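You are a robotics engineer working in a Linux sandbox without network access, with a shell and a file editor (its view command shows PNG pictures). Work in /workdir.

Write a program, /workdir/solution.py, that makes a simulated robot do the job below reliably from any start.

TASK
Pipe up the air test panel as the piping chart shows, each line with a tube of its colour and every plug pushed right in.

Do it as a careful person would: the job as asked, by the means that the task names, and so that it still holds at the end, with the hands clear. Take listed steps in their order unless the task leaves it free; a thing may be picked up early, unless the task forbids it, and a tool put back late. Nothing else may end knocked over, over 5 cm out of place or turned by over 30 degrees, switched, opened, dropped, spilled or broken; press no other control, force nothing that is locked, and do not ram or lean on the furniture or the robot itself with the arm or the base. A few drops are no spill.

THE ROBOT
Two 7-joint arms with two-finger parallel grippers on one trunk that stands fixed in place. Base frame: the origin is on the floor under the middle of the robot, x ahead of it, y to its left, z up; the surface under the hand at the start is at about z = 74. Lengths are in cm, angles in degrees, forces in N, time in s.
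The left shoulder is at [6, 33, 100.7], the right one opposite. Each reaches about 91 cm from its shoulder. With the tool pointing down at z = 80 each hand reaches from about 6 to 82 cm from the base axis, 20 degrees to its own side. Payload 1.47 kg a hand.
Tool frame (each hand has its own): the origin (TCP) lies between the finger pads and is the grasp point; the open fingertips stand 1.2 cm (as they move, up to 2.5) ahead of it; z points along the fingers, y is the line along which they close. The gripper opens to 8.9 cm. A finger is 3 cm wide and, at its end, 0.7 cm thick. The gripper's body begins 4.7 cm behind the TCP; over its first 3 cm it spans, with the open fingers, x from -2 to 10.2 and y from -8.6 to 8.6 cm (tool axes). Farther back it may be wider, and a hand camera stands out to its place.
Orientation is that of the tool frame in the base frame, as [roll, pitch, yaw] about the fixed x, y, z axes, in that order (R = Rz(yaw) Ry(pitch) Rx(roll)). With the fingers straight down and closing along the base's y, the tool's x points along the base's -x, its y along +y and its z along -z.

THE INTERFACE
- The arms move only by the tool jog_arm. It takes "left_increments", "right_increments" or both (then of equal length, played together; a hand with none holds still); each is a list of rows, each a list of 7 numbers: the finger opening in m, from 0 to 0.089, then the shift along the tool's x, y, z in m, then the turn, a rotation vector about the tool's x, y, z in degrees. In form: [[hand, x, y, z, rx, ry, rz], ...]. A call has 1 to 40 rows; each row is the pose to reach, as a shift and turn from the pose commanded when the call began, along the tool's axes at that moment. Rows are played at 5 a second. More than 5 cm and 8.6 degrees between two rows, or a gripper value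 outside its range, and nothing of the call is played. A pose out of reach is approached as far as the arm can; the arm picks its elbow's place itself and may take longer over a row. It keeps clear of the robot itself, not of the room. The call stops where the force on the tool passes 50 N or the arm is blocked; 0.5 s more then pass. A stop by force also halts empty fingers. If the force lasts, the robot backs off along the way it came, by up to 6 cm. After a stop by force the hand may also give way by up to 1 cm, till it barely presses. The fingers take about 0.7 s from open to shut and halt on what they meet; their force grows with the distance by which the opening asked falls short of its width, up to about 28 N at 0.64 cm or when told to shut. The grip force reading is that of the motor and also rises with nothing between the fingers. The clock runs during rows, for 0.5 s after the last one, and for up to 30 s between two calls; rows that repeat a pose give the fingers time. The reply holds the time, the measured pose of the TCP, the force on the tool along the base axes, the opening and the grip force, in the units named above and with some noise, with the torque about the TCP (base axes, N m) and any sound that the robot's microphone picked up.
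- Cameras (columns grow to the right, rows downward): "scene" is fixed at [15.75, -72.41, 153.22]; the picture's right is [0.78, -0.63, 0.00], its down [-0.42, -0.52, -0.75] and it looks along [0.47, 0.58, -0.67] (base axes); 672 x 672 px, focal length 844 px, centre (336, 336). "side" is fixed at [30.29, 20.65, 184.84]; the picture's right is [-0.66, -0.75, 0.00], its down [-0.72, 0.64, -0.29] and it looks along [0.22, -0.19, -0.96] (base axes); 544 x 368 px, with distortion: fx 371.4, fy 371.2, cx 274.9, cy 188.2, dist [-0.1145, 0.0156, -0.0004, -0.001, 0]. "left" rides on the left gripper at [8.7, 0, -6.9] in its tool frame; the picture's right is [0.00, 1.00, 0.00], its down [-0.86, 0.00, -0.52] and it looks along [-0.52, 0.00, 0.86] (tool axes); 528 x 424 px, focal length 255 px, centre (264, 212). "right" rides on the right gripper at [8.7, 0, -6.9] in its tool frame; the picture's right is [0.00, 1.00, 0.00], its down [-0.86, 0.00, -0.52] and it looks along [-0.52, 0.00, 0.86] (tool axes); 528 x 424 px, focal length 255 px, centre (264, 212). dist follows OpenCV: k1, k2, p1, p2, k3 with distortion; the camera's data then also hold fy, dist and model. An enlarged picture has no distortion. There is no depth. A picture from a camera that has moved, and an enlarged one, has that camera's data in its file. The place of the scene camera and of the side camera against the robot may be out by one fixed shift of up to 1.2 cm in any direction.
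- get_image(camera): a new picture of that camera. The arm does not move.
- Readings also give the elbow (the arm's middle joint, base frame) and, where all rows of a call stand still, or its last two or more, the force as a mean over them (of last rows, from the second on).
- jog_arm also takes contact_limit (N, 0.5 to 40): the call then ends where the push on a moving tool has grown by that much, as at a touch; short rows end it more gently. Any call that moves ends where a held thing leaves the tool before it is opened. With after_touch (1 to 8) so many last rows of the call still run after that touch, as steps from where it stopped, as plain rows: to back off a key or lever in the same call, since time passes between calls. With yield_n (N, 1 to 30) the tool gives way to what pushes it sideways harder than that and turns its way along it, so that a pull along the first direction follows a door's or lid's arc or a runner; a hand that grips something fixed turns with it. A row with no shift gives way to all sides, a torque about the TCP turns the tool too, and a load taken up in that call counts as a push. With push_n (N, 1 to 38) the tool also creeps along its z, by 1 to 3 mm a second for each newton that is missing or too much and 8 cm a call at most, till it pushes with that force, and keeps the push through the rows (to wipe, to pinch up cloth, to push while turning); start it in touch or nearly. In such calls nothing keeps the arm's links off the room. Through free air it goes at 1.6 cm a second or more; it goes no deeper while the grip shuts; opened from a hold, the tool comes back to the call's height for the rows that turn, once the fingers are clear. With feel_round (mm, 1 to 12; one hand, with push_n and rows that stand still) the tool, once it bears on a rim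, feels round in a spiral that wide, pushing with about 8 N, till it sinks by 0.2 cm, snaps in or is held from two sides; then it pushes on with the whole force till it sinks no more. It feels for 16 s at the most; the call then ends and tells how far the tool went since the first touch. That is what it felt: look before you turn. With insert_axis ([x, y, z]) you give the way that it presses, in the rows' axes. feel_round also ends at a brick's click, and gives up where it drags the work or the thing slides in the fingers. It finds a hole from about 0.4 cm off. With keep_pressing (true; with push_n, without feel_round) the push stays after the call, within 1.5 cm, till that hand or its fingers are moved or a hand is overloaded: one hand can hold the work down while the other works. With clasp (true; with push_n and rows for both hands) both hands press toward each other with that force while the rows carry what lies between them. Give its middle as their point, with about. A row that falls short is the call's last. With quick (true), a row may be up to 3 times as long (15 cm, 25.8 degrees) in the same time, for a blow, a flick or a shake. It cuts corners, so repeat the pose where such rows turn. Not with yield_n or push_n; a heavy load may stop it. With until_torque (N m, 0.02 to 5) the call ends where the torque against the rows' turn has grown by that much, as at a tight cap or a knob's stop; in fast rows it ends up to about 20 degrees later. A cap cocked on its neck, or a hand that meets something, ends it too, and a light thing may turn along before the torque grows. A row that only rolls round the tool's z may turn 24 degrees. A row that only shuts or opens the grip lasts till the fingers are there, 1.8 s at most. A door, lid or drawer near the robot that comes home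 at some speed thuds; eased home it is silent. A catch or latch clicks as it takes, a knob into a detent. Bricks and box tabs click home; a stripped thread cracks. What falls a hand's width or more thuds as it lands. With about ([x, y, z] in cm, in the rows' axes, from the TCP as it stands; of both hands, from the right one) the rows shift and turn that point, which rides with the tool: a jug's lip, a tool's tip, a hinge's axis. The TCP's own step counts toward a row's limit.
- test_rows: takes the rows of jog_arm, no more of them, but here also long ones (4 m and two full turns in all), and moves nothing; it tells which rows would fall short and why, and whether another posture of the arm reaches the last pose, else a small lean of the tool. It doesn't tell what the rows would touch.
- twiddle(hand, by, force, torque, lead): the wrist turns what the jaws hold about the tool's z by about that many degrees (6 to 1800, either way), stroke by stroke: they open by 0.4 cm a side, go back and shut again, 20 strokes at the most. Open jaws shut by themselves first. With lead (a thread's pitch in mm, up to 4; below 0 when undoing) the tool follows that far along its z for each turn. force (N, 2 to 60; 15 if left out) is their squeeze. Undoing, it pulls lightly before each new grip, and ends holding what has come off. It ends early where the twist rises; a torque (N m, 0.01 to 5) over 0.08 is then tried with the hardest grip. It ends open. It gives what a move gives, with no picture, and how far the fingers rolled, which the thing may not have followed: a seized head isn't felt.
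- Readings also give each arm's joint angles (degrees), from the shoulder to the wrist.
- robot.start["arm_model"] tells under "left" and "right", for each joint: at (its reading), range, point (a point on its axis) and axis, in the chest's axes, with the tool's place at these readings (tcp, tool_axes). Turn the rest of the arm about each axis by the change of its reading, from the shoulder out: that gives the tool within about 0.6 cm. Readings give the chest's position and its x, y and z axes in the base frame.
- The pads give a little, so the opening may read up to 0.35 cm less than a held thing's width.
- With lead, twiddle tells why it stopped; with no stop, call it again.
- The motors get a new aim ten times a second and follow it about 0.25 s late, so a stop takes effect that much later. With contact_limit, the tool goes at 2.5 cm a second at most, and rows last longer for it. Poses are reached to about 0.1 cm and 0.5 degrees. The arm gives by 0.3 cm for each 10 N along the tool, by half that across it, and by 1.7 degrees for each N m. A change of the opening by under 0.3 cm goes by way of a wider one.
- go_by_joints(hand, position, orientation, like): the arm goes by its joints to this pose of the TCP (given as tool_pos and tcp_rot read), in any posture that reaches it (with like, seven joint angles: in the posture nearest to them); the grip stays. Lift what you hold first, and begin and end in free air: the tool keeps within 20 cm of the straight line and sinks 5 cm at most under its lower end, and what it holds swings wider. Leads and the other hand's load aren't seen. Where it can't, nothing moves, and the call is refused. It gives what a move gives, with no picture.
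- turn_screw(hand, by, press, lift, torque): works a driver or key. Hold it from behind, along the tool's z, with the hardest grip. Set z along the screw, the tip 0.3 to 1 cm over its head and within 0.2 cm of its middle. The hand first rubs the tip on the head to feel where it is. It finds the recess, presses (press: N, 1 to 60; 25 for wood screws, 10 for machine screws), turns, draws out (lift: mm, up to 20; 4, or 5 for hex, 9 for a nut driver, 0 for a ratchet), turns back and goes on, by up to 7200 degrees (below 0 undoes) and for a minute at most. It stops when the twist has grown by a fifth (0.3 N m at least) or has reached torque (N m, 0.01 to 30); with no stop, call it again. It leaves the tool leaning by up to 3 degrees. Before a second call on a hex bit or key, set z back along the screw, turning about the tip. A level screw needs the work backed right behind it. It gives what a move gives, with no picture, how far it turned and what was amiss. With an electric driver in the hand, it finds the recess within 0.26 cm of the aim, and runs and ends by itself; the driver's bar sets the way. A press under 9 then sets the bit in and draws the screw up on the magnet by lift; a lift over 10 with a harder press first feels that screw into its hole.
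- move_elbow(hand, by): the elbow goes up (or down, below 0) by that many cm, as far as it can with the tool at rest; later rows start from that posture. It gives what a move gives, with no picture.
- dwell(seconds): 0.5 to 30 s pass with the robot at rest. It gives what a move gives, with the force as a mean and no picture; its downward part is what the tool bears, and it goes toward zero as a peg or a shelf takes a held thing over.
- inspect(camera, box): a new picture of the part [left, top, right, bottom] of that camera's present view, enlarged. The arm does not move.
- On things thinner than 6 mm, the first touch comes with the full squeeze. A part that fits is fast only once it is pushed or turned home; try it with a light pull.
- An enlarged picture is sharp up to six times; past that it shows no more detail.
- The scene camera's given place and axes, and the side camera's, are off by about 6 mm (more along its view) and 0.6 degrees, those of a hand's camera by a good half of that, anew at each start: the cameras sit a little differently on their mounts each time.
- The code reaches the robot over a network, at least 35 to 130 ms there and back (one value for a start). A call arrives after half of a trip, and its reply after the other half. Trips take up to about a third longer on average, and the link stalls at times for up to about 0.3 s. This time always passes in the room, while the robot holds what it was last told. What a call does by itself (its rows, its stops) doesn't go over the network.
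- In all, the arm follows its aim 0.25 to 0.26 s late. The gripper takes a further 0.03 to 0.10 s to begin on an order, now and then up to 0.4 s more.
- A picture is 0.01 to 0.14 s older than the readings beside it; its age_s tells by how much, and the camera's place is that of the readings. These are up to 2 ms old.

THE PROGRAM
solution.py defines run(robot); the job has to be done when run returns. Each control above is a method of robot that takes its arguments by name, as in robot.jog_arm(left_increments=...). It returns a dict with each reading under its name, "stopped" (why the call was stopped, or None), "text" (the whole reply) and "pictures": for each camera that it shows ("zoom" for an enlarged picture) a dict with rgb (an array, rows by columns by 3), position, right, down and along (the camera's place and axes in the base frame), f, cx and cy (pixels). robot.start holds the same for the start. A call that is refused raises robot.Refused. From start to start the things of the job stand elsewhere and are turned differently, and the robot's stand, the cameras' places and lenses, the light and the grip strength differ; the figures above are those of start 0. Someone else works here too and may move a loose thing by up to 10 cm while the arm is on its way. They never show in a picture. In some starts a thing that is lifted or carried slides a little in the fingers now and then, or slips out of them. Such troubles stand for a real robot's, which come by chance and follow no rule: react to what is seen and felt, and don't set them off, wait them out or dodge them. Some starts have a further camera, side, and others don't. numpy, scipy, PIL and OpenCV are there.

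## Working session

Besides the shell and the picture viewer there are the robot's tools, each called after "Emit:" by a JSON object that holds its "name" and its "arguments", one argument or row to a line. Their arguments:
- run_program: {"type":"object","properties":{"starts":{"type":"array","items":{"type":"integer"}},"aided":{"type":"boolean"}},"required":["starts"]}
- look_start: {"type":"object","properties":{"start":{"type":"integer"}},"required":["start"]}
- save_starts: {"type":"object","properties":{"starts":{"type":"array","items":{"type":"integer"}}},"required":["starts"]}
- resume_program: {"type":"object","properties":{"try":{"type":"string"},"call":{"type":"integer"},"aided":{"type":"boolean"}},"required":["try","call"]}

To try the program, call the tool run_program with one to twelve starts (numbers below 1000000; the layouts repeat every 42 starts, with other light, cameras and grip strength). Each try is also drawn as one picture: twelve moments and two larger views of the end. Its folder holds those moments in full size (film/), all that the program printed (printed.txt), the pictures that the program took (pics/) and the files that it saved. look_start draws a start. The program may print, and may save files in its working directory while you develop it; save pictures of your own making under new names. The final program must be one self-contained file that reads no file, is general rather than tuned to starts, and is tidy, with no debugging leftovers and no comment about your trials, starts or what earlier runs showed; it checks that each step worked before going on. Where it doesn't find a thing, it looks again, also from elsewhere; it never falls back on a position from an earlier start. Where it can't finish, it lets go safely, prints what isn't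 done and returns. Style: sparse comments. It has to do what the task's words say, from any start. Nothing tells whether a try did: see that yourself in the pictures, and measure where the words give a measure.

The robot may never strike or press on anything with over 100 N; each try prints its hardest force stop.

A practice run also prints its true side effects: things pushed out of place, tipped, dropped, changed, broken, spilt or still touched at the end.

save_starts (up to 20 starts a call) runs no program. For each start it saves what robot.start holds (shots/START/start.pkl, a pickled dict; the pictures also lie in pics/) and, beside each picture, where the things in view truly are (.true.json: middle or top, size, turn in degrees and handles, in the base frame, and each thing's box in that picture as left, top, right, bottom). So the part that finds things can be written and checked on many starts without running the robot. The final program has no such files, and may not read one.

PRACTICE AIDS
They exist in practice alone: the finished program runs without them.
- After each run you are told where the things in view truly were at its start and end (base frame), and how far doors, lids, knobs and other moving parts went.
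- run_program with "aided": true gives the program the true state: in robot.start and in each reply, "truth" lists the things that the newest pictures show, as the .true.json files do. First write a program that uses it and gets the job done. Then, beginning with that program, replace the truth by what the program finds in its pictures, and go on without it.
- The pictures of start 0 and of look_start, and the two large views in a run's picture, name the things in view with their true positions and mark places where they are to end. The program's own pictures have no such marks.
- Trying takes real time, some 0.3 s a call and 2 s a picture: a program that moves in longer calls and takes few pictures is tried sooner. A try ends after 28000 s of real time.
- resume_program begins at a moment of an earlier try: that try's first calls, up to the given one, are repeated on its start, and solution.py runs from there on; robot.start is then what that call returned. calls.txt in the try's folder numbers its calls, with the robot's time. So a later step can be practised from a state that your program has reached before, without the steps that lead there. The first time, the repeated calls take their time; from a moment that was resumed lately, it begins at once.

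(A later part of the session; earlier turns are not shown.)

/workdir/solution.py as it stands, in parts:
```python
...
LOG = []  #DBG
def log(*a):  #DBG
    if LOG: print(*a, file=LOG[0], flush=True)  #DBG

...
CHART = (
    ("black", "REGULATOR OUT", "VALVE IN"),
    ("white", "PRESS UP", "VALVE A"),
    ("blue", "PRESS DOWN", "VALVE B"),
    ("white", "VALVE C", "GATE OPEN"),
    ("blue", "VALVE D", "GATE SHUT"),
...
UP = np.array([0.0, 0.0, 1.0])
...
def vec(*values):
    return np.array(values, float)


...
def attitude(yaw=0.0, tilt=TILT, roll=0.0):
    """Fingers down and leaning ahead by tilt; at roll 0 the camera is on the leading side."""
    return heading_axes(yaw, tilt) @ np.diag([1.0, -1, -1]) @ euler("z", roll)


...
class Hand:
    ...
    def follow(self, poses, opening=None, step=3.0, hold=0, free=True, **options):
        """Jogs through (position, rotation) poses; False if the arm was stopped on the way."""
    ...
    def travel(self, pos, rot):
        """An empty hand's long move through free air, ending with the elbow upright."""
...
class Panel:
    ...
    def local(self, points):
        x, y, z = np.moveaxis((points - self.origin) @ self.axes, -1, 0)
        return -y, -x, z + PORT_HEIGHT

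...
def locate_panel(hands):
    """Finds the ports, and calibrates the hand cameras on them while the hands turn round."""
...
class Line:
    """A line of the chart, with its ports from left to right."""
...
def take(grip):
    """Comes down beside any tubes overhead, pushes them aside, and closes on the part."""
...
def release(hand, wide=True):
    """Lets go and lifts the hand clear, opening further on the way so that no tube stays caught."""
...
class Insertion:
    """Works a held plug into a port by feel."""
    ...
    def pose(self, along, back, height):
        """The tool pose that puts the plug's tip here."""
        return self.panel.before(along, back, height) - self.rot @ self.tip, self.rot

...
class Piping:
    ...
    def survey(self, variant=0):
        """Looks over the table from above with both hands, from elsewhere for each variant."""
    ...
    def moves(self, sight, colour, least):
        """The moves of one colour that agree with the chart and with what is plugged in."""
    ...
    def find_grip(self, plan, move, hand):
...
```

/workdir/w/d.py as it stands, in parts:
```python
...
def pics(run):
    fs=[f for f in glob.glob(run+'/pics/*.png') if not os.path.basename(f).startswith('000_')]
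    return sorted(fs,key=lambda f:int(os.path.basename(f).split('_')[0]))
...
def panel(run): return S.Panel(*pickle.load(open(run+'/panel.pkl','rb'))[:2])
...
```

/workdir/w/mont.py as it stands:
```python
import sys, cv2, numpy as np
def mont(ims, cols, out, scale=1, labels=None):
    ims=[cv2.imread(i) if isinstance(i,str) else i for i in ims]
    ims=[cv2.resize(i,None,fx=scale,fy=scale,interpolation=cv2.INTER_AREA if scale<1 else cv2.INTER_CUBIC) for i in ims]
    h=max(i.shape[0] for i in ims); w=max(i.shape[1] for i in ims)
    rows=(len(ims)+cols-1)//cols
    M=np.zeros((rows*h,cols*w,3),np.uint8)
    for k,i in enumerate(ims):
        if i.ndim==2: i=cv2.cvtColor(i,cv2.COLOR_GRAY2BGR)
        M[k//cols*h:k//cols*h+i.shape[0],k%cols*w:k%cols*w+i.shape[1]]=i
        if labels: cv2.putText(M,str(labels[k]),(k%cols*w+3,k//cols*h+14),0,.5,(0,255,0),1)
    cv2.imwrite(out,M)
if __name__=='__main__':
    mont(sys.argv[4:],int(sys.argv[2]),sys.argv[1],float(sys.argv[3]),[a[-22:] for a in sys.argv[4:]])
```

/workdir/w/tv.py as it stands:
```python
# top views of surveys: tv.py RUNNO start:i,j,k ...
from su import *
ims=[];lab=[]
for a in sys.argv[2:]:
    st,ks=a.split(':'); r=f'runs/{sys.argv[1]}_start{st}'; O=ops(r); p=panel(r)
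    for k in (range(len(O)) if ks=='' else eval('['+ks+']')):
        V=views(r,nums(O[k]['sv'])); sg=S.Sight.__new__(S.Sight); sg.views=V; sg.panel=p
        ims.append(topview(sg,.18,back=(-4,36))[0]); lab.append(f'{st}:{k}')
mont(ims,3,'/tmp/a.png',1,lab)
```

View /tmp/a.png

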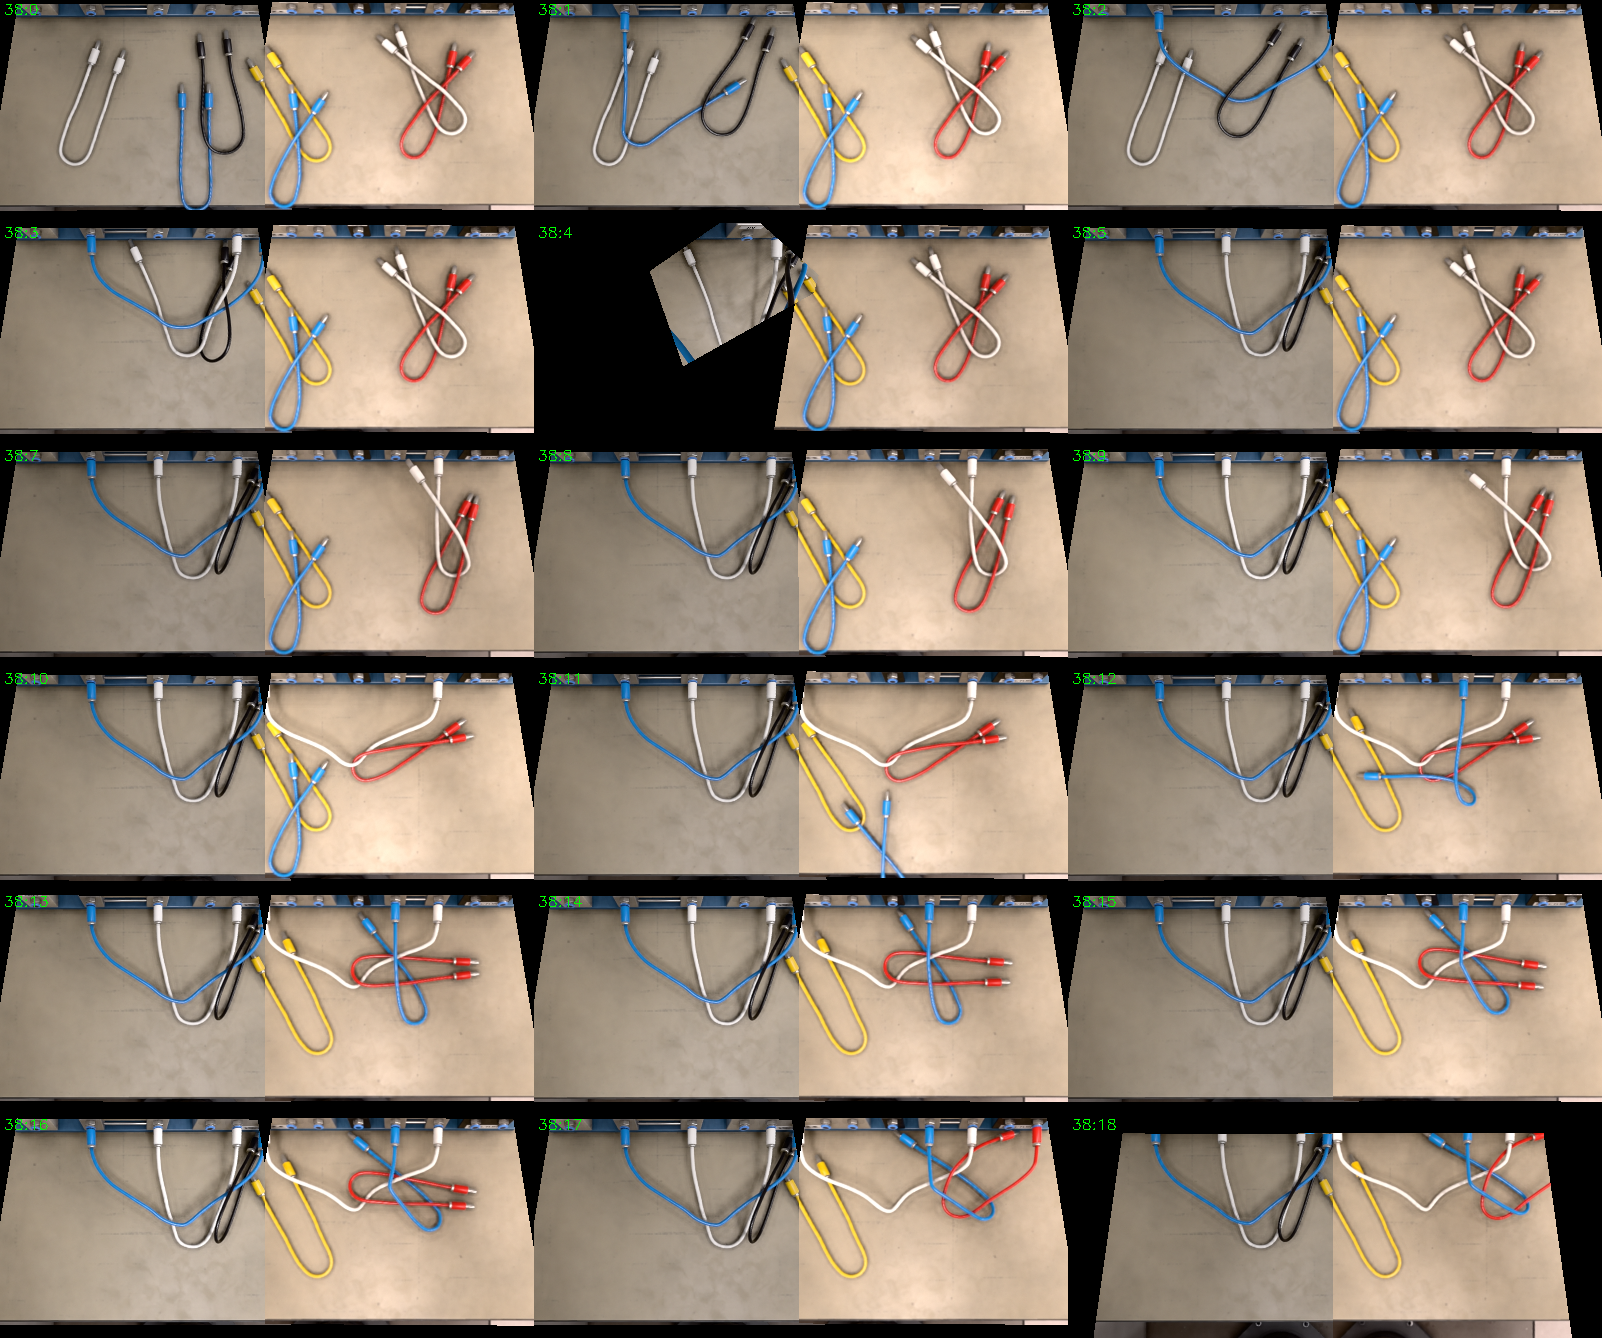

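```bash
cd /workdir && ls; ls runs; ls w; for r in runs/00[1-9]_* runs/01[0-2]_*; do echo $r $(wc -l < $r/calls.txt) $(wc -l < $r/solution.py) $(head -c 100 $r/solution.py | head -1); done 2>/dev/null
```

```text
__pycache__
mk
old
pics
py
runs
shots
solution.py
src
start0
w
004_start0
005_start0
006_start0
007_start0
008_start0
009_start0
010_start0
011_start14
011_start17
011_start2
011_start21
011_start33
011_start34
011_start38
011_start41
011_start5
011_start6
011_start7
011_start8
012_start0
012_start17
012_start21
012_start7
013_start33
014_start33
015_start0
015_start8
016_start0
016_start1
016_start14
016_start17
016_start21
016_start3
016_start33
016_start34
016_start38
016_start41
016_start7
016_start8
a.png
b.png
ba.py
c.png
cl.py
d.py
e.py
ed.py
edge.py
kin.py
lib0.py
mont.py
op.py
sb.py
su.py
t.py
tv.py
u.py
runs/004_start0 1 15 import numpy as np, time
runs/005_start0 9 15 import numpy as np, time
runs/006_start0 31 51 import numpy as np, time, pickle, cv2
runs/007_start0 38 56 import numpy as np, time, pickle, cv2
runs/008_start0 64 59 import numpy as np, time, pickle, cv2
runs/009_start0 73 63 import numpy as np, time, pickle, cv2
runs/010_start0 59 86 import numpy as np, time, pickle, cv2
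runs/011_start14 40 414 """Pipes up the air test panel. Lengths are in cm, angles in degrees, forces in N."""
runs/011_start17 39 414 """Pipes up the air test panel. Lengths are in cm, angles in degrees, forces in N."""
runs/011_start2 40 414 """Pipes up the air test panel. Lengths are in cm, angles in degrees, forces in N."""
runs/011_start21 39 414 """Pipes up the air test panel. Lengths are in cm, angles in degrees, forces in N."""
runs/011_start33 49 414 """Pipes up the air test panel. Lengths are in cm, angles in degrees, forces in N."""
runs/011_start34 39 414 """Pipes up the air test panel. Lengths are in cm, angles in degrees, forces in N."""
runs/011_start38 39 414 """Pipes up the air test panel. Lengths are in cm, angles in degrees, forces in N."""
runs/011_start41 39 414 """Pipes up the air test panel. Lengths are in cm, angles in degrees, forces in N."""
runs/011_start5 40 414 """Pipes up the air test panel. Lengths are in cm, angles in degrees, forces in N."""
runs/011_start6 40 414 """Pipes up the air test panel. Lengths are in cm, angles in degrees, forces in N."""
runs/011_start7 48 414 """Pipes up the air test panel. Lengths are in cm, angles in degrees, forces in N."""
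runs/011_start8 40 414 """Pipes up the air test panel. Lengths are in cm, angles in degrees, forces in N."""
runs/012_start0 803 1025 """Pipes up the air test panel. Lengths are in cm, angles in degrees, forces in N."""
runs/012_start17 1053 1025 """Pipes up the air test panel. Lengths are in cm, angles in degrees, forces in N."""
runs/012_start21 989 1025 """Pipes up the air test panel. Lengths are in cm, angles in degrees, forces in N."""
runs/012_start7 613 1025 """Pipes up the air test panel. Lengths are in cm, angles in degrees, forces in N."""
```

```bash
cd /workdir && ./py w/tv.py 016 8:5,6,7,8,9,12,16,17,18,19,20,21,24 1:9,10,11,12,13 
```

```text
(no output)
```

View /tmp/a.png

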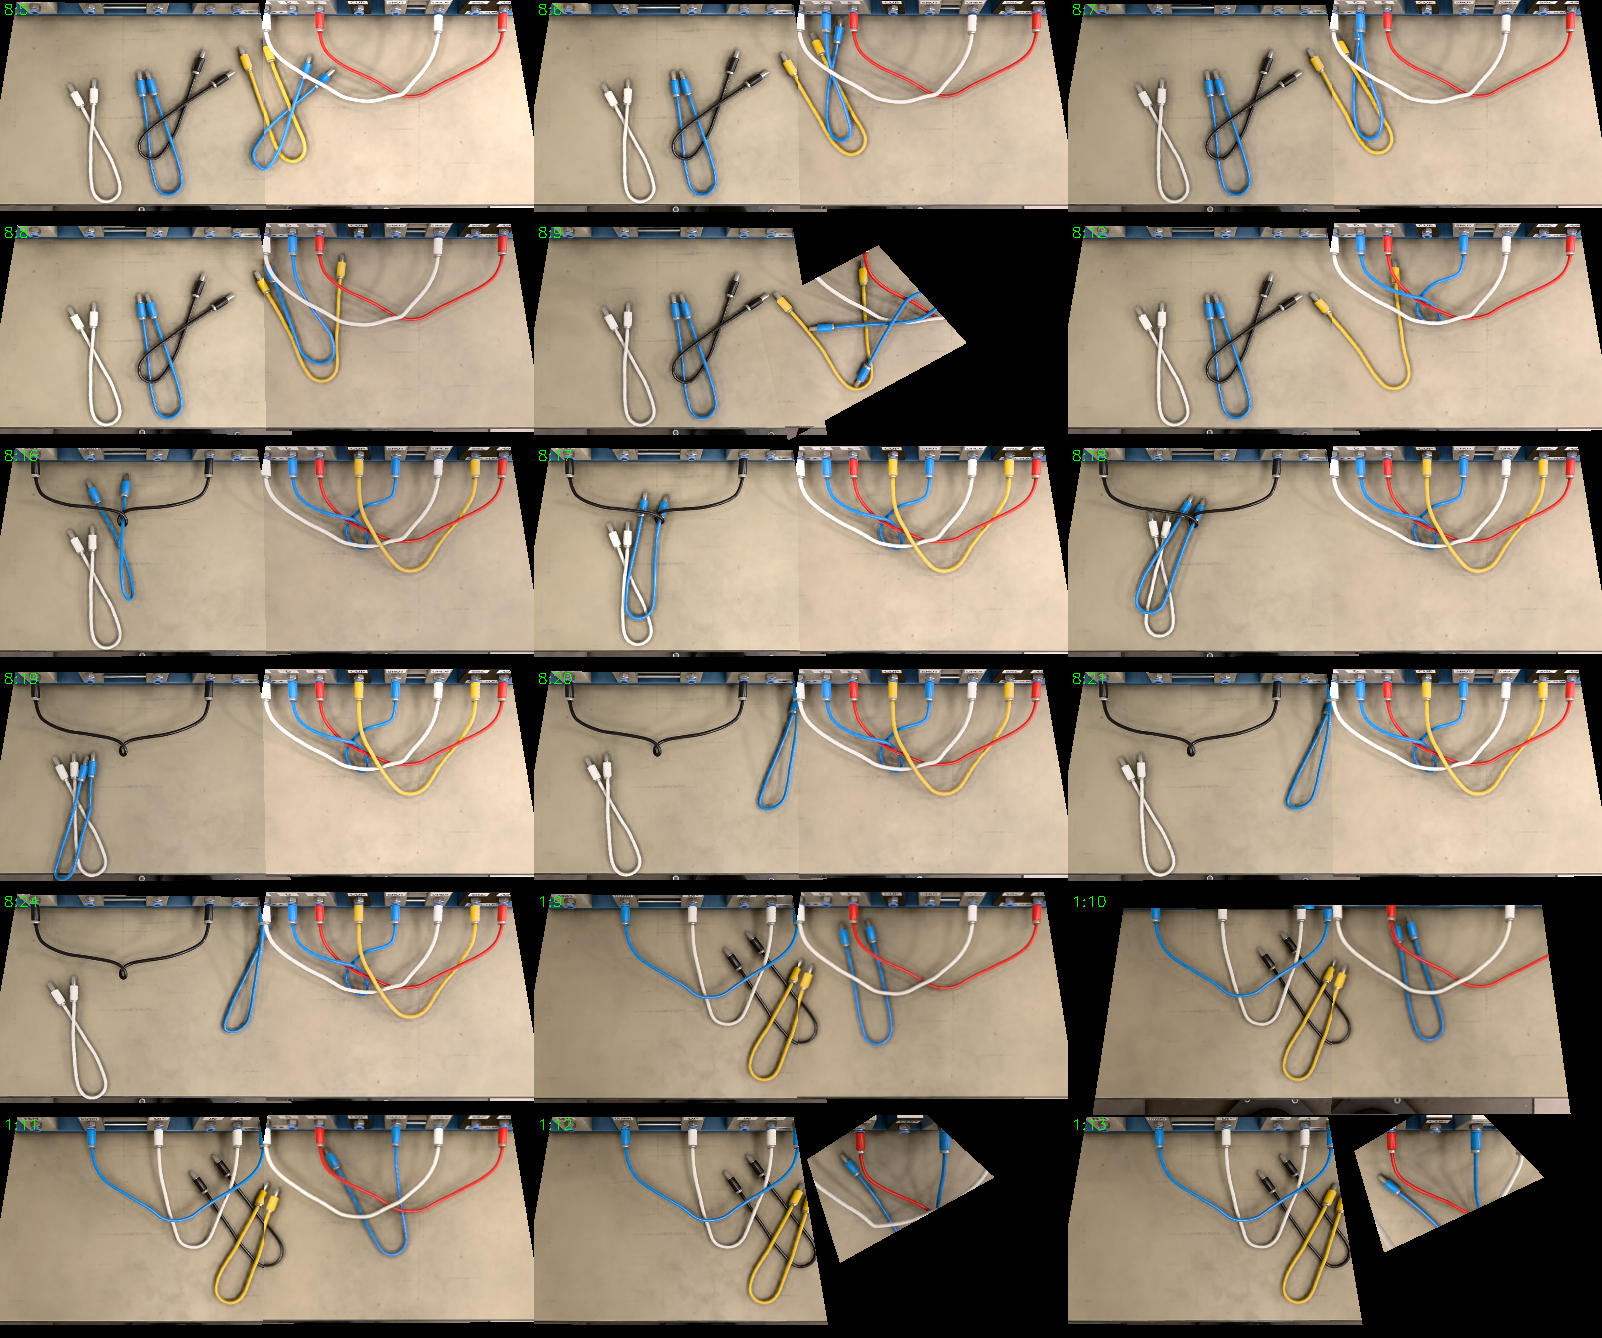

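```bash
cd /workdir; ls old; cat runs/010_start0/solution.py | sed -n 1,90p; cat w/d.py; cat mk
```

```text
src012
import numpy as np, time, pickle, cv2
from scipy.spatial.transform import Rotation as Rot
LOG=open('log.txt','w')
def log(*a):
    print(*a,file=LOG); LOG.flush()
np.set_printoptions(precision=2,suppress=True,linewidth=200)
DOWN=np.diag([-1.,1,-1])
def rot(ax,d): return Rot.from_euler(ax,d,degrees=True).as_matrix()
def aim(yaw=0,tilt=0): return rot('z',yaw)@rot('y',-tilt)@DOWN
class Hand:
    def __init__(s,robot,side):
        s.robot,s.side=robot,side; s.read(robot.start); s.p,s.R=s.mp.copy(),s.mR.copy(); s.gap=min(8.9,s.mgap)
    def read(s,r):
        s.r=r; s.mp=np.array(r[s.side+'_tool_pos']); s.mR=rot('xyz',r[s.side+'_tcp_rot']); s.mgap=r[s.side+'_finger_gap']
        s.F=np.array(r.get(s.side+'_mean force',r[s.side+'_contact_force'])); s.gf=r[s.side+'_finger_force']
    def move(s,p=None,R=None,gap=None,step=3,turn=7,hold=0,**kw):
        p=s.p if p is None else np.array(p,float); R=s.R if R is None else R
        if gap is not None: s.gap=gap
        d=s.R.T@(p-s.p); w=Rot.from_matrix(s.R.T@R).as_rotvec(degrees=True)
        n=min(40-hold,max(1,int(np.ceil(max(np.linalg.norm(d)/step,np.linalg.norm(w)/turn)))))
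        rows=[[s.gap/100,*(d*k/n/100),*(w*k/n)] for k in list(range(1,n+1))+[n]*hold]
        r=s.robot.jog_arm(**{s.side+'_increments':np.array(rows).tolist()},**kw); s.read(r)
        if r['stopped']: s.p,s.R=s.mp.copy(),s.mR.copy()
        else: s.p,s.R=p,R
        extra={k:v for k,v in r.items() if not k.startswith(('left_','right_','chest','left joints','right joints')) and k not in('text','pictures','clock','truth')}
        log(r['clock'],s.side,'to',p,'at',s.mp,r[s.side+'_tcp_rot'],'F',s.F,'gap',s.mgap,s.gf,*(('el',r[s.side+'_elbow'],'q',np.round(r[s.side+'_joint angles']).astype(int)) if np.linalg.norm(d)>3 or np.linalg.norm(w)>5 else ()),{k:str(v)[:200] for k,v in extra.items() if v is not None and not k.startswith('stopped in')})
        return r
    def go(s,p=None,R=None,n=1,**kw):
        p=s.p if p is None else np.array(p,float); R=s.R if R is None else R
        for i in range(n):
            s.p,s.R=s.mp.copy(),s.mR.copy(); r=s.move(p,R,**kw)
        return r
    def pic(s,box=None):
        if box is None: return s.robot.get_image(camera=s.side)['pictures'][s.side]
        return s.robot.inspect(camera=s.side,box=[int(b) for b in box])['pictures']['zoom']
def proj(c,P):
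    d=np.asarray(P)-c['position']; z=d@c['along']
    return np.stack([c['cx']+c['f']*(d@c['right'])/z,c['cy']+c['f']*(d@c['down'])/z],-1)
def scenezoom(robot,P,half=60):
    c=robot.start['pictures'].get('scene') or robot.get_image(camera='scene')['pictures']['scene']
    robot.start['pictures']['scene']=c
    u=np.clip(proj(c,P),half,672-half)
    robot.inspect(camera='scene',box=[int(u[0]-half),int(u[1]-half),int(u[0]+half),int(u[1]+half)])
def flip(yaw=0,tilt=0): return aim(yaw,tilt)@rot('z',180)
def camof(h):
    return dict(position=h.mp+h.mR@[8.7,0,-6.9],right=h.mR[:,1],down=h.mR@[-.856,0,-.517],along=h.mR@[-.517,0,.856],f=255.1,cx=264,cy=212)
def zoom(h,P,k):
    u=proj(camof(h),P); w=np.array([264,212])/k; u=np.clip(u,w,np.array([528,424])-w)
    return h.pic([*(u-w),*(u+w)])
def tr(robot,L,name):
    r=robot.get_image(camera=L.side)
    T=[t for t in r['truth'] if t['name']==name]; T.sort(key=lambda t:np.linalg.norm(t['centre']-L.mp))
    log('TRUE',[(t['centre'],t['yaw'],t['tilt']) for t in T[:1]])
def byj(h,p,R,like):
    r=h.robot.go_by_joints(hand=h.side,position=list(map(float,p)),orientation=Rot.from_matrix(R).as_euler('xyz',degrees=True).tolist(),like=like)
    h.read(r); h.p,h.R=h.mp.copy(),h.mR.copy(); log(r['clock'],'byj',h.mp,r[h.side+'_tcp_rot'],r[h.side+'_joint angles'],r[h.side+'_elbow'],r['stopped'])
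def run(robot):
    L,R=Hand(robot,'left'),Hand(robot,'right')
    byj(R,[50,-30,100],flip(0,15),[4,0,0,120,0,50,0])
    byj(L,[55,29,92],flip(0,15),[4,10,0,120,0,40,0])
    L.go([60.2,29.1,81],flip(2,15),gap=3,hold=1); L.pic()
    L.go([60.2,29.1,76.95],step=1,hold=1); L.pic()
    L.move(gap=0,hold=1); tr(robot,L,'white plug'); scenezoom(robot,L.mp)
    tip=L.mR.T@(np.array([64,29.18,74.7])-L.mp); tip[1]=0; log(tip); zoom(L,L.mp+L.mR@tip-[1.5,0,0],3.5)
    L.move(L.p+[-2,0,6]); 
    F=flip(0,15); port=np.array([66.07,14.505,78.8])
    L.go(port-F@tip-[2,0,-1],F); 
    def servo(goal,gain=1,**kw):
        e=goal-(L.mp+L.mR@tip); w=Rot.from_matrix(F@L.mR.T).as_rotvec()*gain
        R2=Rot.from_rotvec(w).as_matrix()@L.R
        L.move(L.p+L.R@tip+e*gain-R2@tip,R2,**kw); log('   tip',L.mp+L.mR@tip-port)
    for off in ([0,.14,0],[0,0,.14],[0,0,-.14],[0,-.09,0],[0,0,0]):
        for i in range(3):
            servo(port+off+[-.3,0,0],step=.4)
            if np.linalg.norm((L.mp+L.mR@tip-port-off)[1:])<.03: break
        L.move(L.p+[.7,0,0],step=.2,hold=2); log('   TIP',off,L.mp+L.mR@tip-port)
        if any(off): L.move(L.p-[.7,0,0],step=.2)
    L.pic(); zoom(L,port,3.5)
    for i in range(14):
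        t=L.mp+L.mR@tip
        servo(np.r_[t[0]+.25,port[1:]],gain=.8,hold=2)
        if np.linalg.norm(L.F)>30: break
    tr(robot,L,'white plug'); scenezoom(robot,L.mp); zoom(L,port,3.5)
    L.move(L.p+[-.6,0,0],hold=2)
    L.move(gap=2.6,hold=2)
    L.move(L.p+[-2,0,7]); tr(robot,L,'white plug'); scenezoom(robot,[65,14,78.6]); zoom(L,port,3.5)
# dev helpers: load recorded views of a run as solution Views
import sys, glob, json, pickle, os, importlib.util
import numpy as np, cv2
sys.path.insert(0,'/workdir/w')
from mont import mont
def lib():
    import types
    m=types.ModuleType('S')
    for f in sorted(glob.glob('/workdir/src/*.py')):
        exec(compile(open(f).read(),f,'exec'),m.__dict__)
    sys.modules['S']=m
    return m
S=lib()
def records(run):
    out=[]
    with open(run+'/views.pkl','rb') as f:
        while True:
            try: out.append(pickle.load(f))
            except EOFError: break
    return out
def pics(run):
    fs=[f for f in glob.glob(run+'/pics/*.png') if not os.path.basename(f).startswith('000_')]
    return sorted(fs,key=lambda f:int(os.path.basename(f).split('_')[0]))
def view(f,rec):
    c=json.load(open(f[:-4]+'.json')); c['rgb']=cv2.imread(f)[:,:,::-1].copy()
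    v=S.View(c,rec['mount']); v.gap=rec['gap']; v.rec=rec; v.truth=rec['truth']; v.file=f; v.n=rec['n']
    v.tool=(rec['pos'],rec['rot'])
    return v
def views(run,sel=None):
    R,P=records(run),pics(run)
    assert len(R)==len(P),(len(R),len(P))
    idx=range(len(R)) if sel is None else (range(len(R))[sel] if isinstance(sel,slice) else [n-1 for n in sel])
    return [view(P[i],R[i]) for i in idx]
def panel(run): return S.Panel(*pickle.load(open(run+'/panel.pkl','rb'))[:2])
BGR=dict(black=(255,0,255),white=(0,200,0),blue=(255,255,0),red=(0,128,255),yellow=(0,0,0))
def topview(sight,cell=.15,along=(-8,88),back=(-2,40)):
    p=sight.panel
    b,a=np.meshgrid(np.arange(*back,cell),np.arange(*along,cell),indexing='ij')
    P=p.before(a,b,.5); best=sight.best_view(P); im=np.zeros(P.shape,np.uint8)
    for k,v in enumerate(sight.views): im[best==k]=S.sample(v.rgb,v.project(P))[best==k]
    def px(q):
        al,bk,_=p.local(np.asarray(q)); return np.stack([(al-along[0])/cell,(bk-back[0])/cell],-1).round().astype(np.int32)
    return im[:,:,::-1].copy(),px
import re,ast,time
def tplug(t,yaw=0,pitch=-1):
    y=yaw+(t[2]+90-yaw+90)%180-90; p=(90-(t[3] or 0))*(1 if pitch>0 else -1)
    return S.Plug(t[0].split()[0],np.r_[np.array(t[1])-.6*S.direction(y,p),y,p])
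def pplug(line):
    f=re.search(r'<(\w+) \[([^\]]*)\] y(\S+) p(\S+) L([^>]+)>',line)
    return S.Plug(f[1],np.r_[np.array(f[2].split(),float),float(f[3]),float(f[4])],float(f[5]))
def nums(line): return ast.literal_eval(re.search(r'\[[\d, ]+\]',line)[0])
class FakeRobot:
    Refused=RuntimeError
    start=pickle.load(open('/workdir/shots/0/start.pkl','rb'))
def job_at(run,line):
    j=S.Piping(FakeRobot); j.panel=panel(run); j.lines=[S.Line(j.panel,*e) for e in S.CHART]
    for l in j.lines: l.filled=[p for p in l.ports if "'"+p+"'" in line]
    return j,S.Plan(S.Sight(views(run,nums(line)),j.panel),j.lines)
def surveys(run): return [l for l in open(run+'/log.txt') if l.startswith('SURVEY')]
def held_cases(pattern,tag):
    out=[]
    for r in sorted(glob.glob(pattern)):
        for line in open(r+'/log.txt'):
            if line.startswith('HANDLE'): c=line.split()[2][1:]
            if 'HELD '+tag in line:
                t=ast.literal_eval(line[line.index('] ')+2:]); out.append((r,int(line.split()[2]),c,t[0] if t and t[0][0].startswith(c) else None))
    return out
PAL=np.array([[255,0,255],[255,255,255],[255,100,0],[0,0,255],[0,255,255],[0,90,0]],np.float32)
#!/bin/bash
cd /workdir; cat src/*.py > solution.py; python3 -m py_compile solution.py
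```

```bash
cd /workdir && mkdir -p exp && cp -r src old/src016 && cat > exp/e1.py <<'EOF'

def run(robot):
    LOG.extend([open('log.txt', 'w'), open('views.pkl', 'wb')])
    job = Piping(robot)
    job.panel = panel = locate_panel(job.hands)
    job.lines = [Line(job.panel, *entry) for entry in CHART]
    pickle.dump((panel.origin, panel.yaw, [h.mount for h in job.hands]), open('panel.pkl', 'wb'))
    plan = job.survey()
    move = [m for m in job.moves(plan.sight, 'white', 0.6) if m.port == 'VALVE A'][0]
    job.tries[move.port] = 9
    grip = job.find_grip(plan, move, job.hands[0])
    hand = grip.hand
    job.hands[1].travel(vec(32, -36, 108), attitude())
    take(grip)
    ins = Insertion(panel, grip, move.plug, 'PRESS UP')
    def see(tag):
        r = robot.get_image(camera='scene')
        T = [t for t in r['truth'] if t['name'] == 'white plug' and panel.local(vec(*t['centre']))[0] < 35]
        log('SEE', tag, 'F', hand.force, [(np.round(panel.local(vec(*t['centre'])), 1).tolist(), t['yaw'] + 90, t.get('tilt')) for t in T])
    start = hand.pos.copy()
    for h in (12, 24, 32, 40):
        hand.move(start + h * UP, step=2.0, hold=2)
        see(h)
    for L, B, mid in ((20, 6, None), (25, 10, None), (15, 10, None), (20, 14, None), (20, 10, (0, 8, 20)), (20, 10, (16, 10, 15))):
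        hand.move(*ins.pose(20 - L, B, 40), step=2.0, hold=5)
        see('hang')
        hand.follow(([ins.pose(20 - mid[0], *mid[1:])] if mid else []) + [ins.pose(20, 2, 8), ins.pose(20, 0.6, 4.8)], step=1.5, hold=3)
        see((L, B, mid))
    hand.move(*ins.pose(20, 5, 0.9), step=1)
    release(hand)
EOF
cat src/*.py exp/e1.py > solution.py
```

```text
(no output)
```

Emit:
{"name": "run_program", "arguments": {
  "starts": [0,8,38],
  "aided": true
}}

```text
start 0: the program ran to its end; ended at 143 s after 75 calls; force stops 0; side effects: none; picture: runs/017_start0/film.png
truly, at the start (base frame, cm): black air tube middle [50.7, 9.3, 75.1]; black plug middle [62.5, 7.4, 74.7], turned -112.0 degrees; black plug middle [60.7, 2.9, 74.7], turned -112.0 degrees; white air tube middle [49.8, 31.2, 74.4]; white plug middle [61.5, 33.9, 74.7], turned -88.0 degrees; white plug middle [61.7, 29.1, 74.7], turned -88.0 degrees; blue air tube middle [42.8, -16.5, 74.4]; blue plug middle [54.5, -13.6, 74.7], turned -88.0 degrees; blue plug middle [54.6, -18.3, 74.7], turned -87.0 degrees; white air tube middle [41.7, -28.6, 74.8]; white plug middle [50.0, -20.3, 74.7], turned -57.0 degrees; white plug middle [51.5, -22.1, 74.7], turned -44.0 degrees; blue air tube middle [43.0, 11.4, 74.4]; blue plug middle [53.9, 16.5, 74.7], turned -77.0 degrees; blue plug middle [55.0, 11.8, 74.7], turned -77.0 degrees; red air tube middle [42.9, -30.6, 74.7]
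truly, at the end (base frame, cm): black air tube middle [50.7, 9.0, 75.1]; black plug middle [62.5, 7.3, 74.7], turned -111.0 degrees; black plug middle [60.7, 2.7, 74.7], turned -111.0 degrees; white air tube middle [46.7, 18.1, 74.6]; white plug middle [57.5, 25.5, 74.7], turned -68.0 degrees; white plug middle [58.8, 14.6, 74.7], turned -90.0 degrees; blue air tube middle [42.8, -16.5, 74.4]; blue plug middle [54.5, -13.6, 74.7], turned -88.0 degrees; blue plug middle [54.6, -18.3, 74.7], turned -87.0 degrees; white air tube middle [41.7, -28.6, 74.8]; white plug middle [50.0, -20.3, 74.7], turned -57.0 degrees; white plug middle [51.5, -22.1, 74.7], turned -44.0 degrees; blue air tube middle [43.0, 11.4, 74.4]; blue plug middle [53.9, 16.5, 74.7], turned -77.0 degrees; blue plug middle [55.0, 11.7, 74.7], turned -77.0 degrees; red air tube middle [42.9, -30.6, 74.7]

start 8: the program ran to its end; ended at 143 s after 75 calls; force stops 0; side effects: none; picture: runs/017_start8/film.png
truly, at the start (base frame, cm): black air tube middle [43.6, 16.4, 74.9]; black plug middle [53.9, 11.6, 74.8], turned 72.0 degrees; black plug middle [50.9, 7.4, 74.7], turned 33.0 degrees; white air tube middle [37.0, 29.7, 74.5]; white plug middle [47.8, 33.8, 74.9], turned 118.0 degrees; white plug middle [48.4, 30.6, 74.7], turned 88.0 degrees; blue air tube middle [42.5, -3.3, 75.2]; blue plug middle [53.0, -7.7, 74.7], turned 75.0 degrees; blue plug middle [51.1, -11.0, 74.8], turned 41.0 degrees; white air tube middle [34.6, -17.5, 74.4]; white plug middle [46.6, -16.1, 74.7], turned -95.0 degrees; white plug middle [46.2, -20.9, 74.7], turned -95.0 degrees; blue air tube middle [38.6, 18.6, 74.6]; blue plug middle [50.0, 22.2, 74.7], turned -81.0 degrees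; blue plug middle [50.1, 20.4, 74.7], turned -72.0 degrees; red air tube middle [31.1, -26.8, 74.4]
truly, at the end (base frame, cm): black air tube middle [43.5, 16.2, 74.8]; black plug middle [53.4, 10.4, 74.8], turned 67.0 degrees; black plug middle [51.0, 7.3, 74.7], turned 35.0 degrees; white air tube middle [43.5, 16.6, 75.6]; white plug middle [55.2, 17.7, 74.7], turned 104.0 degrees; white plug middle [54.8, 19.1, 74.8], turned 93.0 degrees; blue air tube middle [42.5, -3.3, 75.2]; blue plug middle [53.0, -7.7, 74.7], turned 75.0 degrees; blue plug middle [51.1, -11.0, 74.8], turned 41.0 degrees; white air tube middle [34.6, -17.5, 74.4]; white plug middle [46.6, -16.1, 74.7], turned -95.0 degrees; white plug middle [46.2, -20.9, 74.7], turned -95.0 degrees; blue air tube middle [38.7, 18.7, 74.6]; blue plug middle [50.0, 22.1, 74.7], turned -83.0 degrees; blue plug middle [50.4, 19.7, 74.7], turned -75.0 degrees; red air tube middle [31.1, -26.8, 74.4]

start 38: the program ran to its end; ended at 149 s after 75 calls; force stops 0; side effects: none; picture: runs/017_start38/film.png
truly, at the start (base frame, cm): black air tube middle [55.6, 7.9, 74.6]; black plug middle [66.8, 11.6, 74.7], turned -83.0 degrees; black plug middle [67.4, 6.8, 74.7], turned -83.0 degrees; white air tube middle [53.8, 32.3, 74.4]; white plug middle [65.7, 30.6, 74.7], turned -110.0 degrees; white plug middle [64.0, 26.0, 74.7], turned -110.0 degrees; blue air tube middle [46.1, -5.0, 74.8]; blue plug middle [57.5, -5.3, 75.0], turned 96.0 degrees; blue plug middle [56.5, -10.1, 74.7], turned 57.0 degrees; white air tube middle [58.3, -29.9, 75.1]; white plug middle [67.0, -22.1, 74.7], turned 139.0 degrees; white plug middle [68.4, -24.4, 74.8], turned 111.0 degrees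; blue air tube middle [46.0, 12.5, 74.4]; blue plug middle [57.7, 15.0, 74.7], turned -90.0 degrees; blue plug middle [57.8, 10.2, 74.7], turned -90.0 degrees; red air tube middle [54.4, -29.8, 74.8]
truly, at the end (base frame, cm): black air tube middle [55.6, 7.9, 74.6]; black plug middle [66.8, 11.6, 74.7], turned -83.0 degrees; black plug middle [67.4, 6.8, 74.7], turned -83.0 degrees; white air tube middle [51.5, 22.7, 74.4]; white plug middle [62.0, 30.3, 74.7], turned -66.0 degrees; white plug middle [63.8, 19.4, 74.7], turned -90.0 degrees; blue air tube middle [46.1, -5.0, 74.8]; blue plug middle [57.5, -5.3, 75.0], turned 96.0 degrees; blue plug middle [56.5, -10.1, 74.7], turned 57.0 degrees; white air tube middle [58.3, -29.9, 75.1]; white plug middle [67.0, -22.1, 74.7], turned 139.0 degrees; white plug middle [68.4, -24.4, 74.8], turned 111.0 degrees; blue air tube middle [46.0, 12.5, 74.4]; blue plug middle [57.7, 15.0, 74.7], turned -90.0 degrees; blue plug middle [57.8, 10.2, 74.7], turned -90.0 degrees; red air tube middle [54.4, -29.8, 74.8]
```

```bash
cd /workdir && for s in 0 8 38; do grep SEE runs/017_start$s/log.txt | grep -v hang; grep SEE runs/017_start$s/log.txt | grep hang | head -2; done; ./py - <<'EOF'
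from d import *
ims=[];lab=[]
for s in (0,8):
    fs=[f for f in pics(f'runs/017_start{s}') if 'scene' in f]
    for k in (0,1,2,3,4,5,7,11):
        ims.append(cv2.imread(fs[k])[30:400,100:450]); lab.append(f'{s}:{k}')
mont(ims,4,'/tmp/a.png',1,lab)
EOF
```

```text
SEE 12 F [-0.22 -0.08  0.2 ] [([-0.6, 3.5, 0.8], 15.0, 79), ([5.2, 4.4, 12.5], 2.0, 90)]
SEE 24 F [-0.2  -0.05 -0.21] [([-2.5, 11.5, 1.9], 78.0, 41), ([5.1, 4.4, 24.7], 2.0, 90)]
SEE 32 F [ 0.06 -0.05  0.12] [([-0.6, 13.5, 3.2], 113.0, 22), ([5.1, 4.3, 32.7], 2.0, 90)]
SEE 40 F [ 0.04 -0.36 -0.03] [([1.1, 14.7, 10.4], 120.0, 17), ([4.9, 4.4, 40.6], 2.0, 90)]
SEE (20, 6, None) F [ 0.24  0.24 -0.31] [([7.2, 6.4, 0.7], 33.0, 90), ([20.0, 2.9, 4.8], 0.0, 90)]
SEE (25, 10, None) F [ 0.12 -0.1  -0.62] [([4.6, 9.9, 0.7], 48.0, 90), ([20.0, 3.0, 4.8], 0.0, 90)]
SEE (15, 10, None) F [ 0.07  0.   -0.08] [([3.3, 12.4, 0.7], 59.0, 90), ([19.8, 2.8, 4.8], 0.0, 90)]
SEE (20, 14, None) F [ 0.08  0.14 -0.56] [([4.9, 10.2, 0.7], 49.0, 90), ([20.0, 3.0, 4.8], 0.0, 91)]
SEE (20, 10, (0, 8, 20)) F [ 0.26 -0.44 -0.02] [([5.5, 10.5, 0.7], 50.0, 90), ([19.8, 2.8, 4.8], 0.0, 91)]
SEE (20, 10, (16, 10, 15)) F [ 0.25  0.04 -0.3 ] [([5.4, 9.2, 0.7], 45.0, 90), ([19.9, 2.9, 4.7], 0.0, 91)]
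SEE hang F [-0.14  0.12 -0.38] [([-6.6, 19.5, 10.5], 116.0, 20), ([-0.1, 8.3, 39.9], 0.0, 90)]
SEE hang F [ 0.17  0.1  -0.33] [([-11.0, 23.2, 10.2], 115.0, 19), ([-5.1, 12.3, 39.9], 0.0, 90)]
SEE 12 F [-0.33  0.02  0.15] [([10.4, 12.0, 0.8], 180.0, 79), ([9.3, 12.6, 12.7], 177.0, 89)]
SEE 24 F [-0.08 -0.26 -0.2 ] [([15.3, 18.8, 2.0], 109.0, 40), ([9.3, 12.6, 24.7], 177.0, 89)]
SEE 32 F [-0.33  0.31 -0.15] [([14.5, 21.5, 3.9], 72.0, 24), ([9.4, 12.7, 32.5], 177.0, 89)]
SEE 40 F [-0.01  0.08 -0.33] [([13.7, 22.5, 11.5], 67.0, 21), ([9.2, 12.7, 40.4], 177.0, 89)]
SEE (20, 6, None) F [ 0.04  0.21 -0.39] [([21.7, 3.2, 0.7], 190.0, 87), ([20.3, 2.9, 4.9], 179.0, 89)]
SEE (25, 10, None) F [-0.18  0.11 -0.25] [([22.0, 3.1, 0.7], 186.0, 87), ([20.1, 2.8, 4.7], 179.0, 89)]
SEE (15, 10, None) F [-0.1  -0.26 -0.02] [([28.2, 5.5, 0.7], 160.0, 86), ([20.0, 3.1, 4.8], 179.0, 89)]
SEE (20, 14, None) F [ 0.07  0.   -0.29] [([18.7, 3.3, 0.7], 200.0, 87), ([20.1, 3.0, 4.9], 179.0, 89)]
SEE (20, 10, (0, 8, 20)) F [ 0.17  0.09 -0.09] [([15.6, 4.4, 0.7], 216.0, 86), ([20.2, 3.0, 4.8], 179.0, 89)]
SEE (20, 10, (16, 10, 15)) F [-0.11 -0.27 -0.47] [([19.8, 3.1, 0.7], 198.0, 87), ([20.0, 2.9, 4.8], 180.0, 89)]
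SEE hang F [ 0.08  0.24 -0.28] [([4.8, 18.2, 11.1], 72.0, 20), ([-0.0, 8.2, 39.9], 179.0, 89)]
SEE hang F [-0.27  0.14 -0.35] [([-2.9, 24.1, 9.9], 61.0, 13), ([-4.9, 12.4, 39.8], 179.0, 89)]
SEE 12 F [-0.28 -0.05 -0.05] [([8.3, 4.0, 0.8], -5.0, 79), ([13.7, 7.0, 12.8], -20.0, 90)]
SEE 24 F [-0.41 -0.08 -0.04] [([3.7, 10.8, 1.9], 56.0, 41), ([13.5, 6.9, 24.8], -20.0, 90)]
SEE 32 F [-0.43  0.22 -0.28] [([5.1, 14.3, 3.0], 93.0, 20), ([13.5, 7.1, 32.8], -20.0, 90)]
SEE 40 F [-0.11  0.25 -0.25] [([5.6, 14.7, 10.8], 94.0, 19), ([13.5, 7.1, 40.7], -20.0, 90)]
SEE (20, 6, None) F [ 0.06  0.   -0.22] [([6.5, 6.9, 0.7], 36.0, 90), ([20.1, 2.9, 4.9], 0.0, 91)]
SEE (25, 10, None) F [ 0.04 -0.18 -0.23] [([4.9, 9.8, 0.7], 48.0, 90), ([20.2, 2.8, 4.9], 0.0, 91)]
SEE (15, 10, None) F [ 0.2   0.02 -0.24] [([5.0, 10.3, 0.7], 50.0, 90), ([20.3, 2.8, 5.0], 0.0, 91)]
SEE (20, 14, None) F [ 0.17  0.24 -0.17] [([4.9, 10.3, 0.7], 50.0, 90), ([20.1, 2.8, 4.9], 0.0, 91)]
SEE (20, 10, (0, 8, 20)) F [ 0.09  0.04 -0.29] [([5.1, 11.7, 0.7], 54.0, 90), ([20.1, 3.0, 5.0], 0.0, 91)]
SEE (20, 10, (16, 10, 15)) F [-0.25  0.22 -0.13] [([4.8, 9.7, 0.7], 48.0, 90), ([20.1, 2.9, 4.9], 0.0, 91)]
SEE hang F [ 0.11  0.05 -0.26] [([-5.3, 18.5, 10.1], 114.0, 19), ([-0.0, 8.2, 40.0], -1.0, 90)]
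SEE hang F [-0.12  0.22 -0.51] [([-10.9, 23.5, 10.0], 117.0, 18), ([-5.0, 12.2, 39.8], 0.0, 91)]
```

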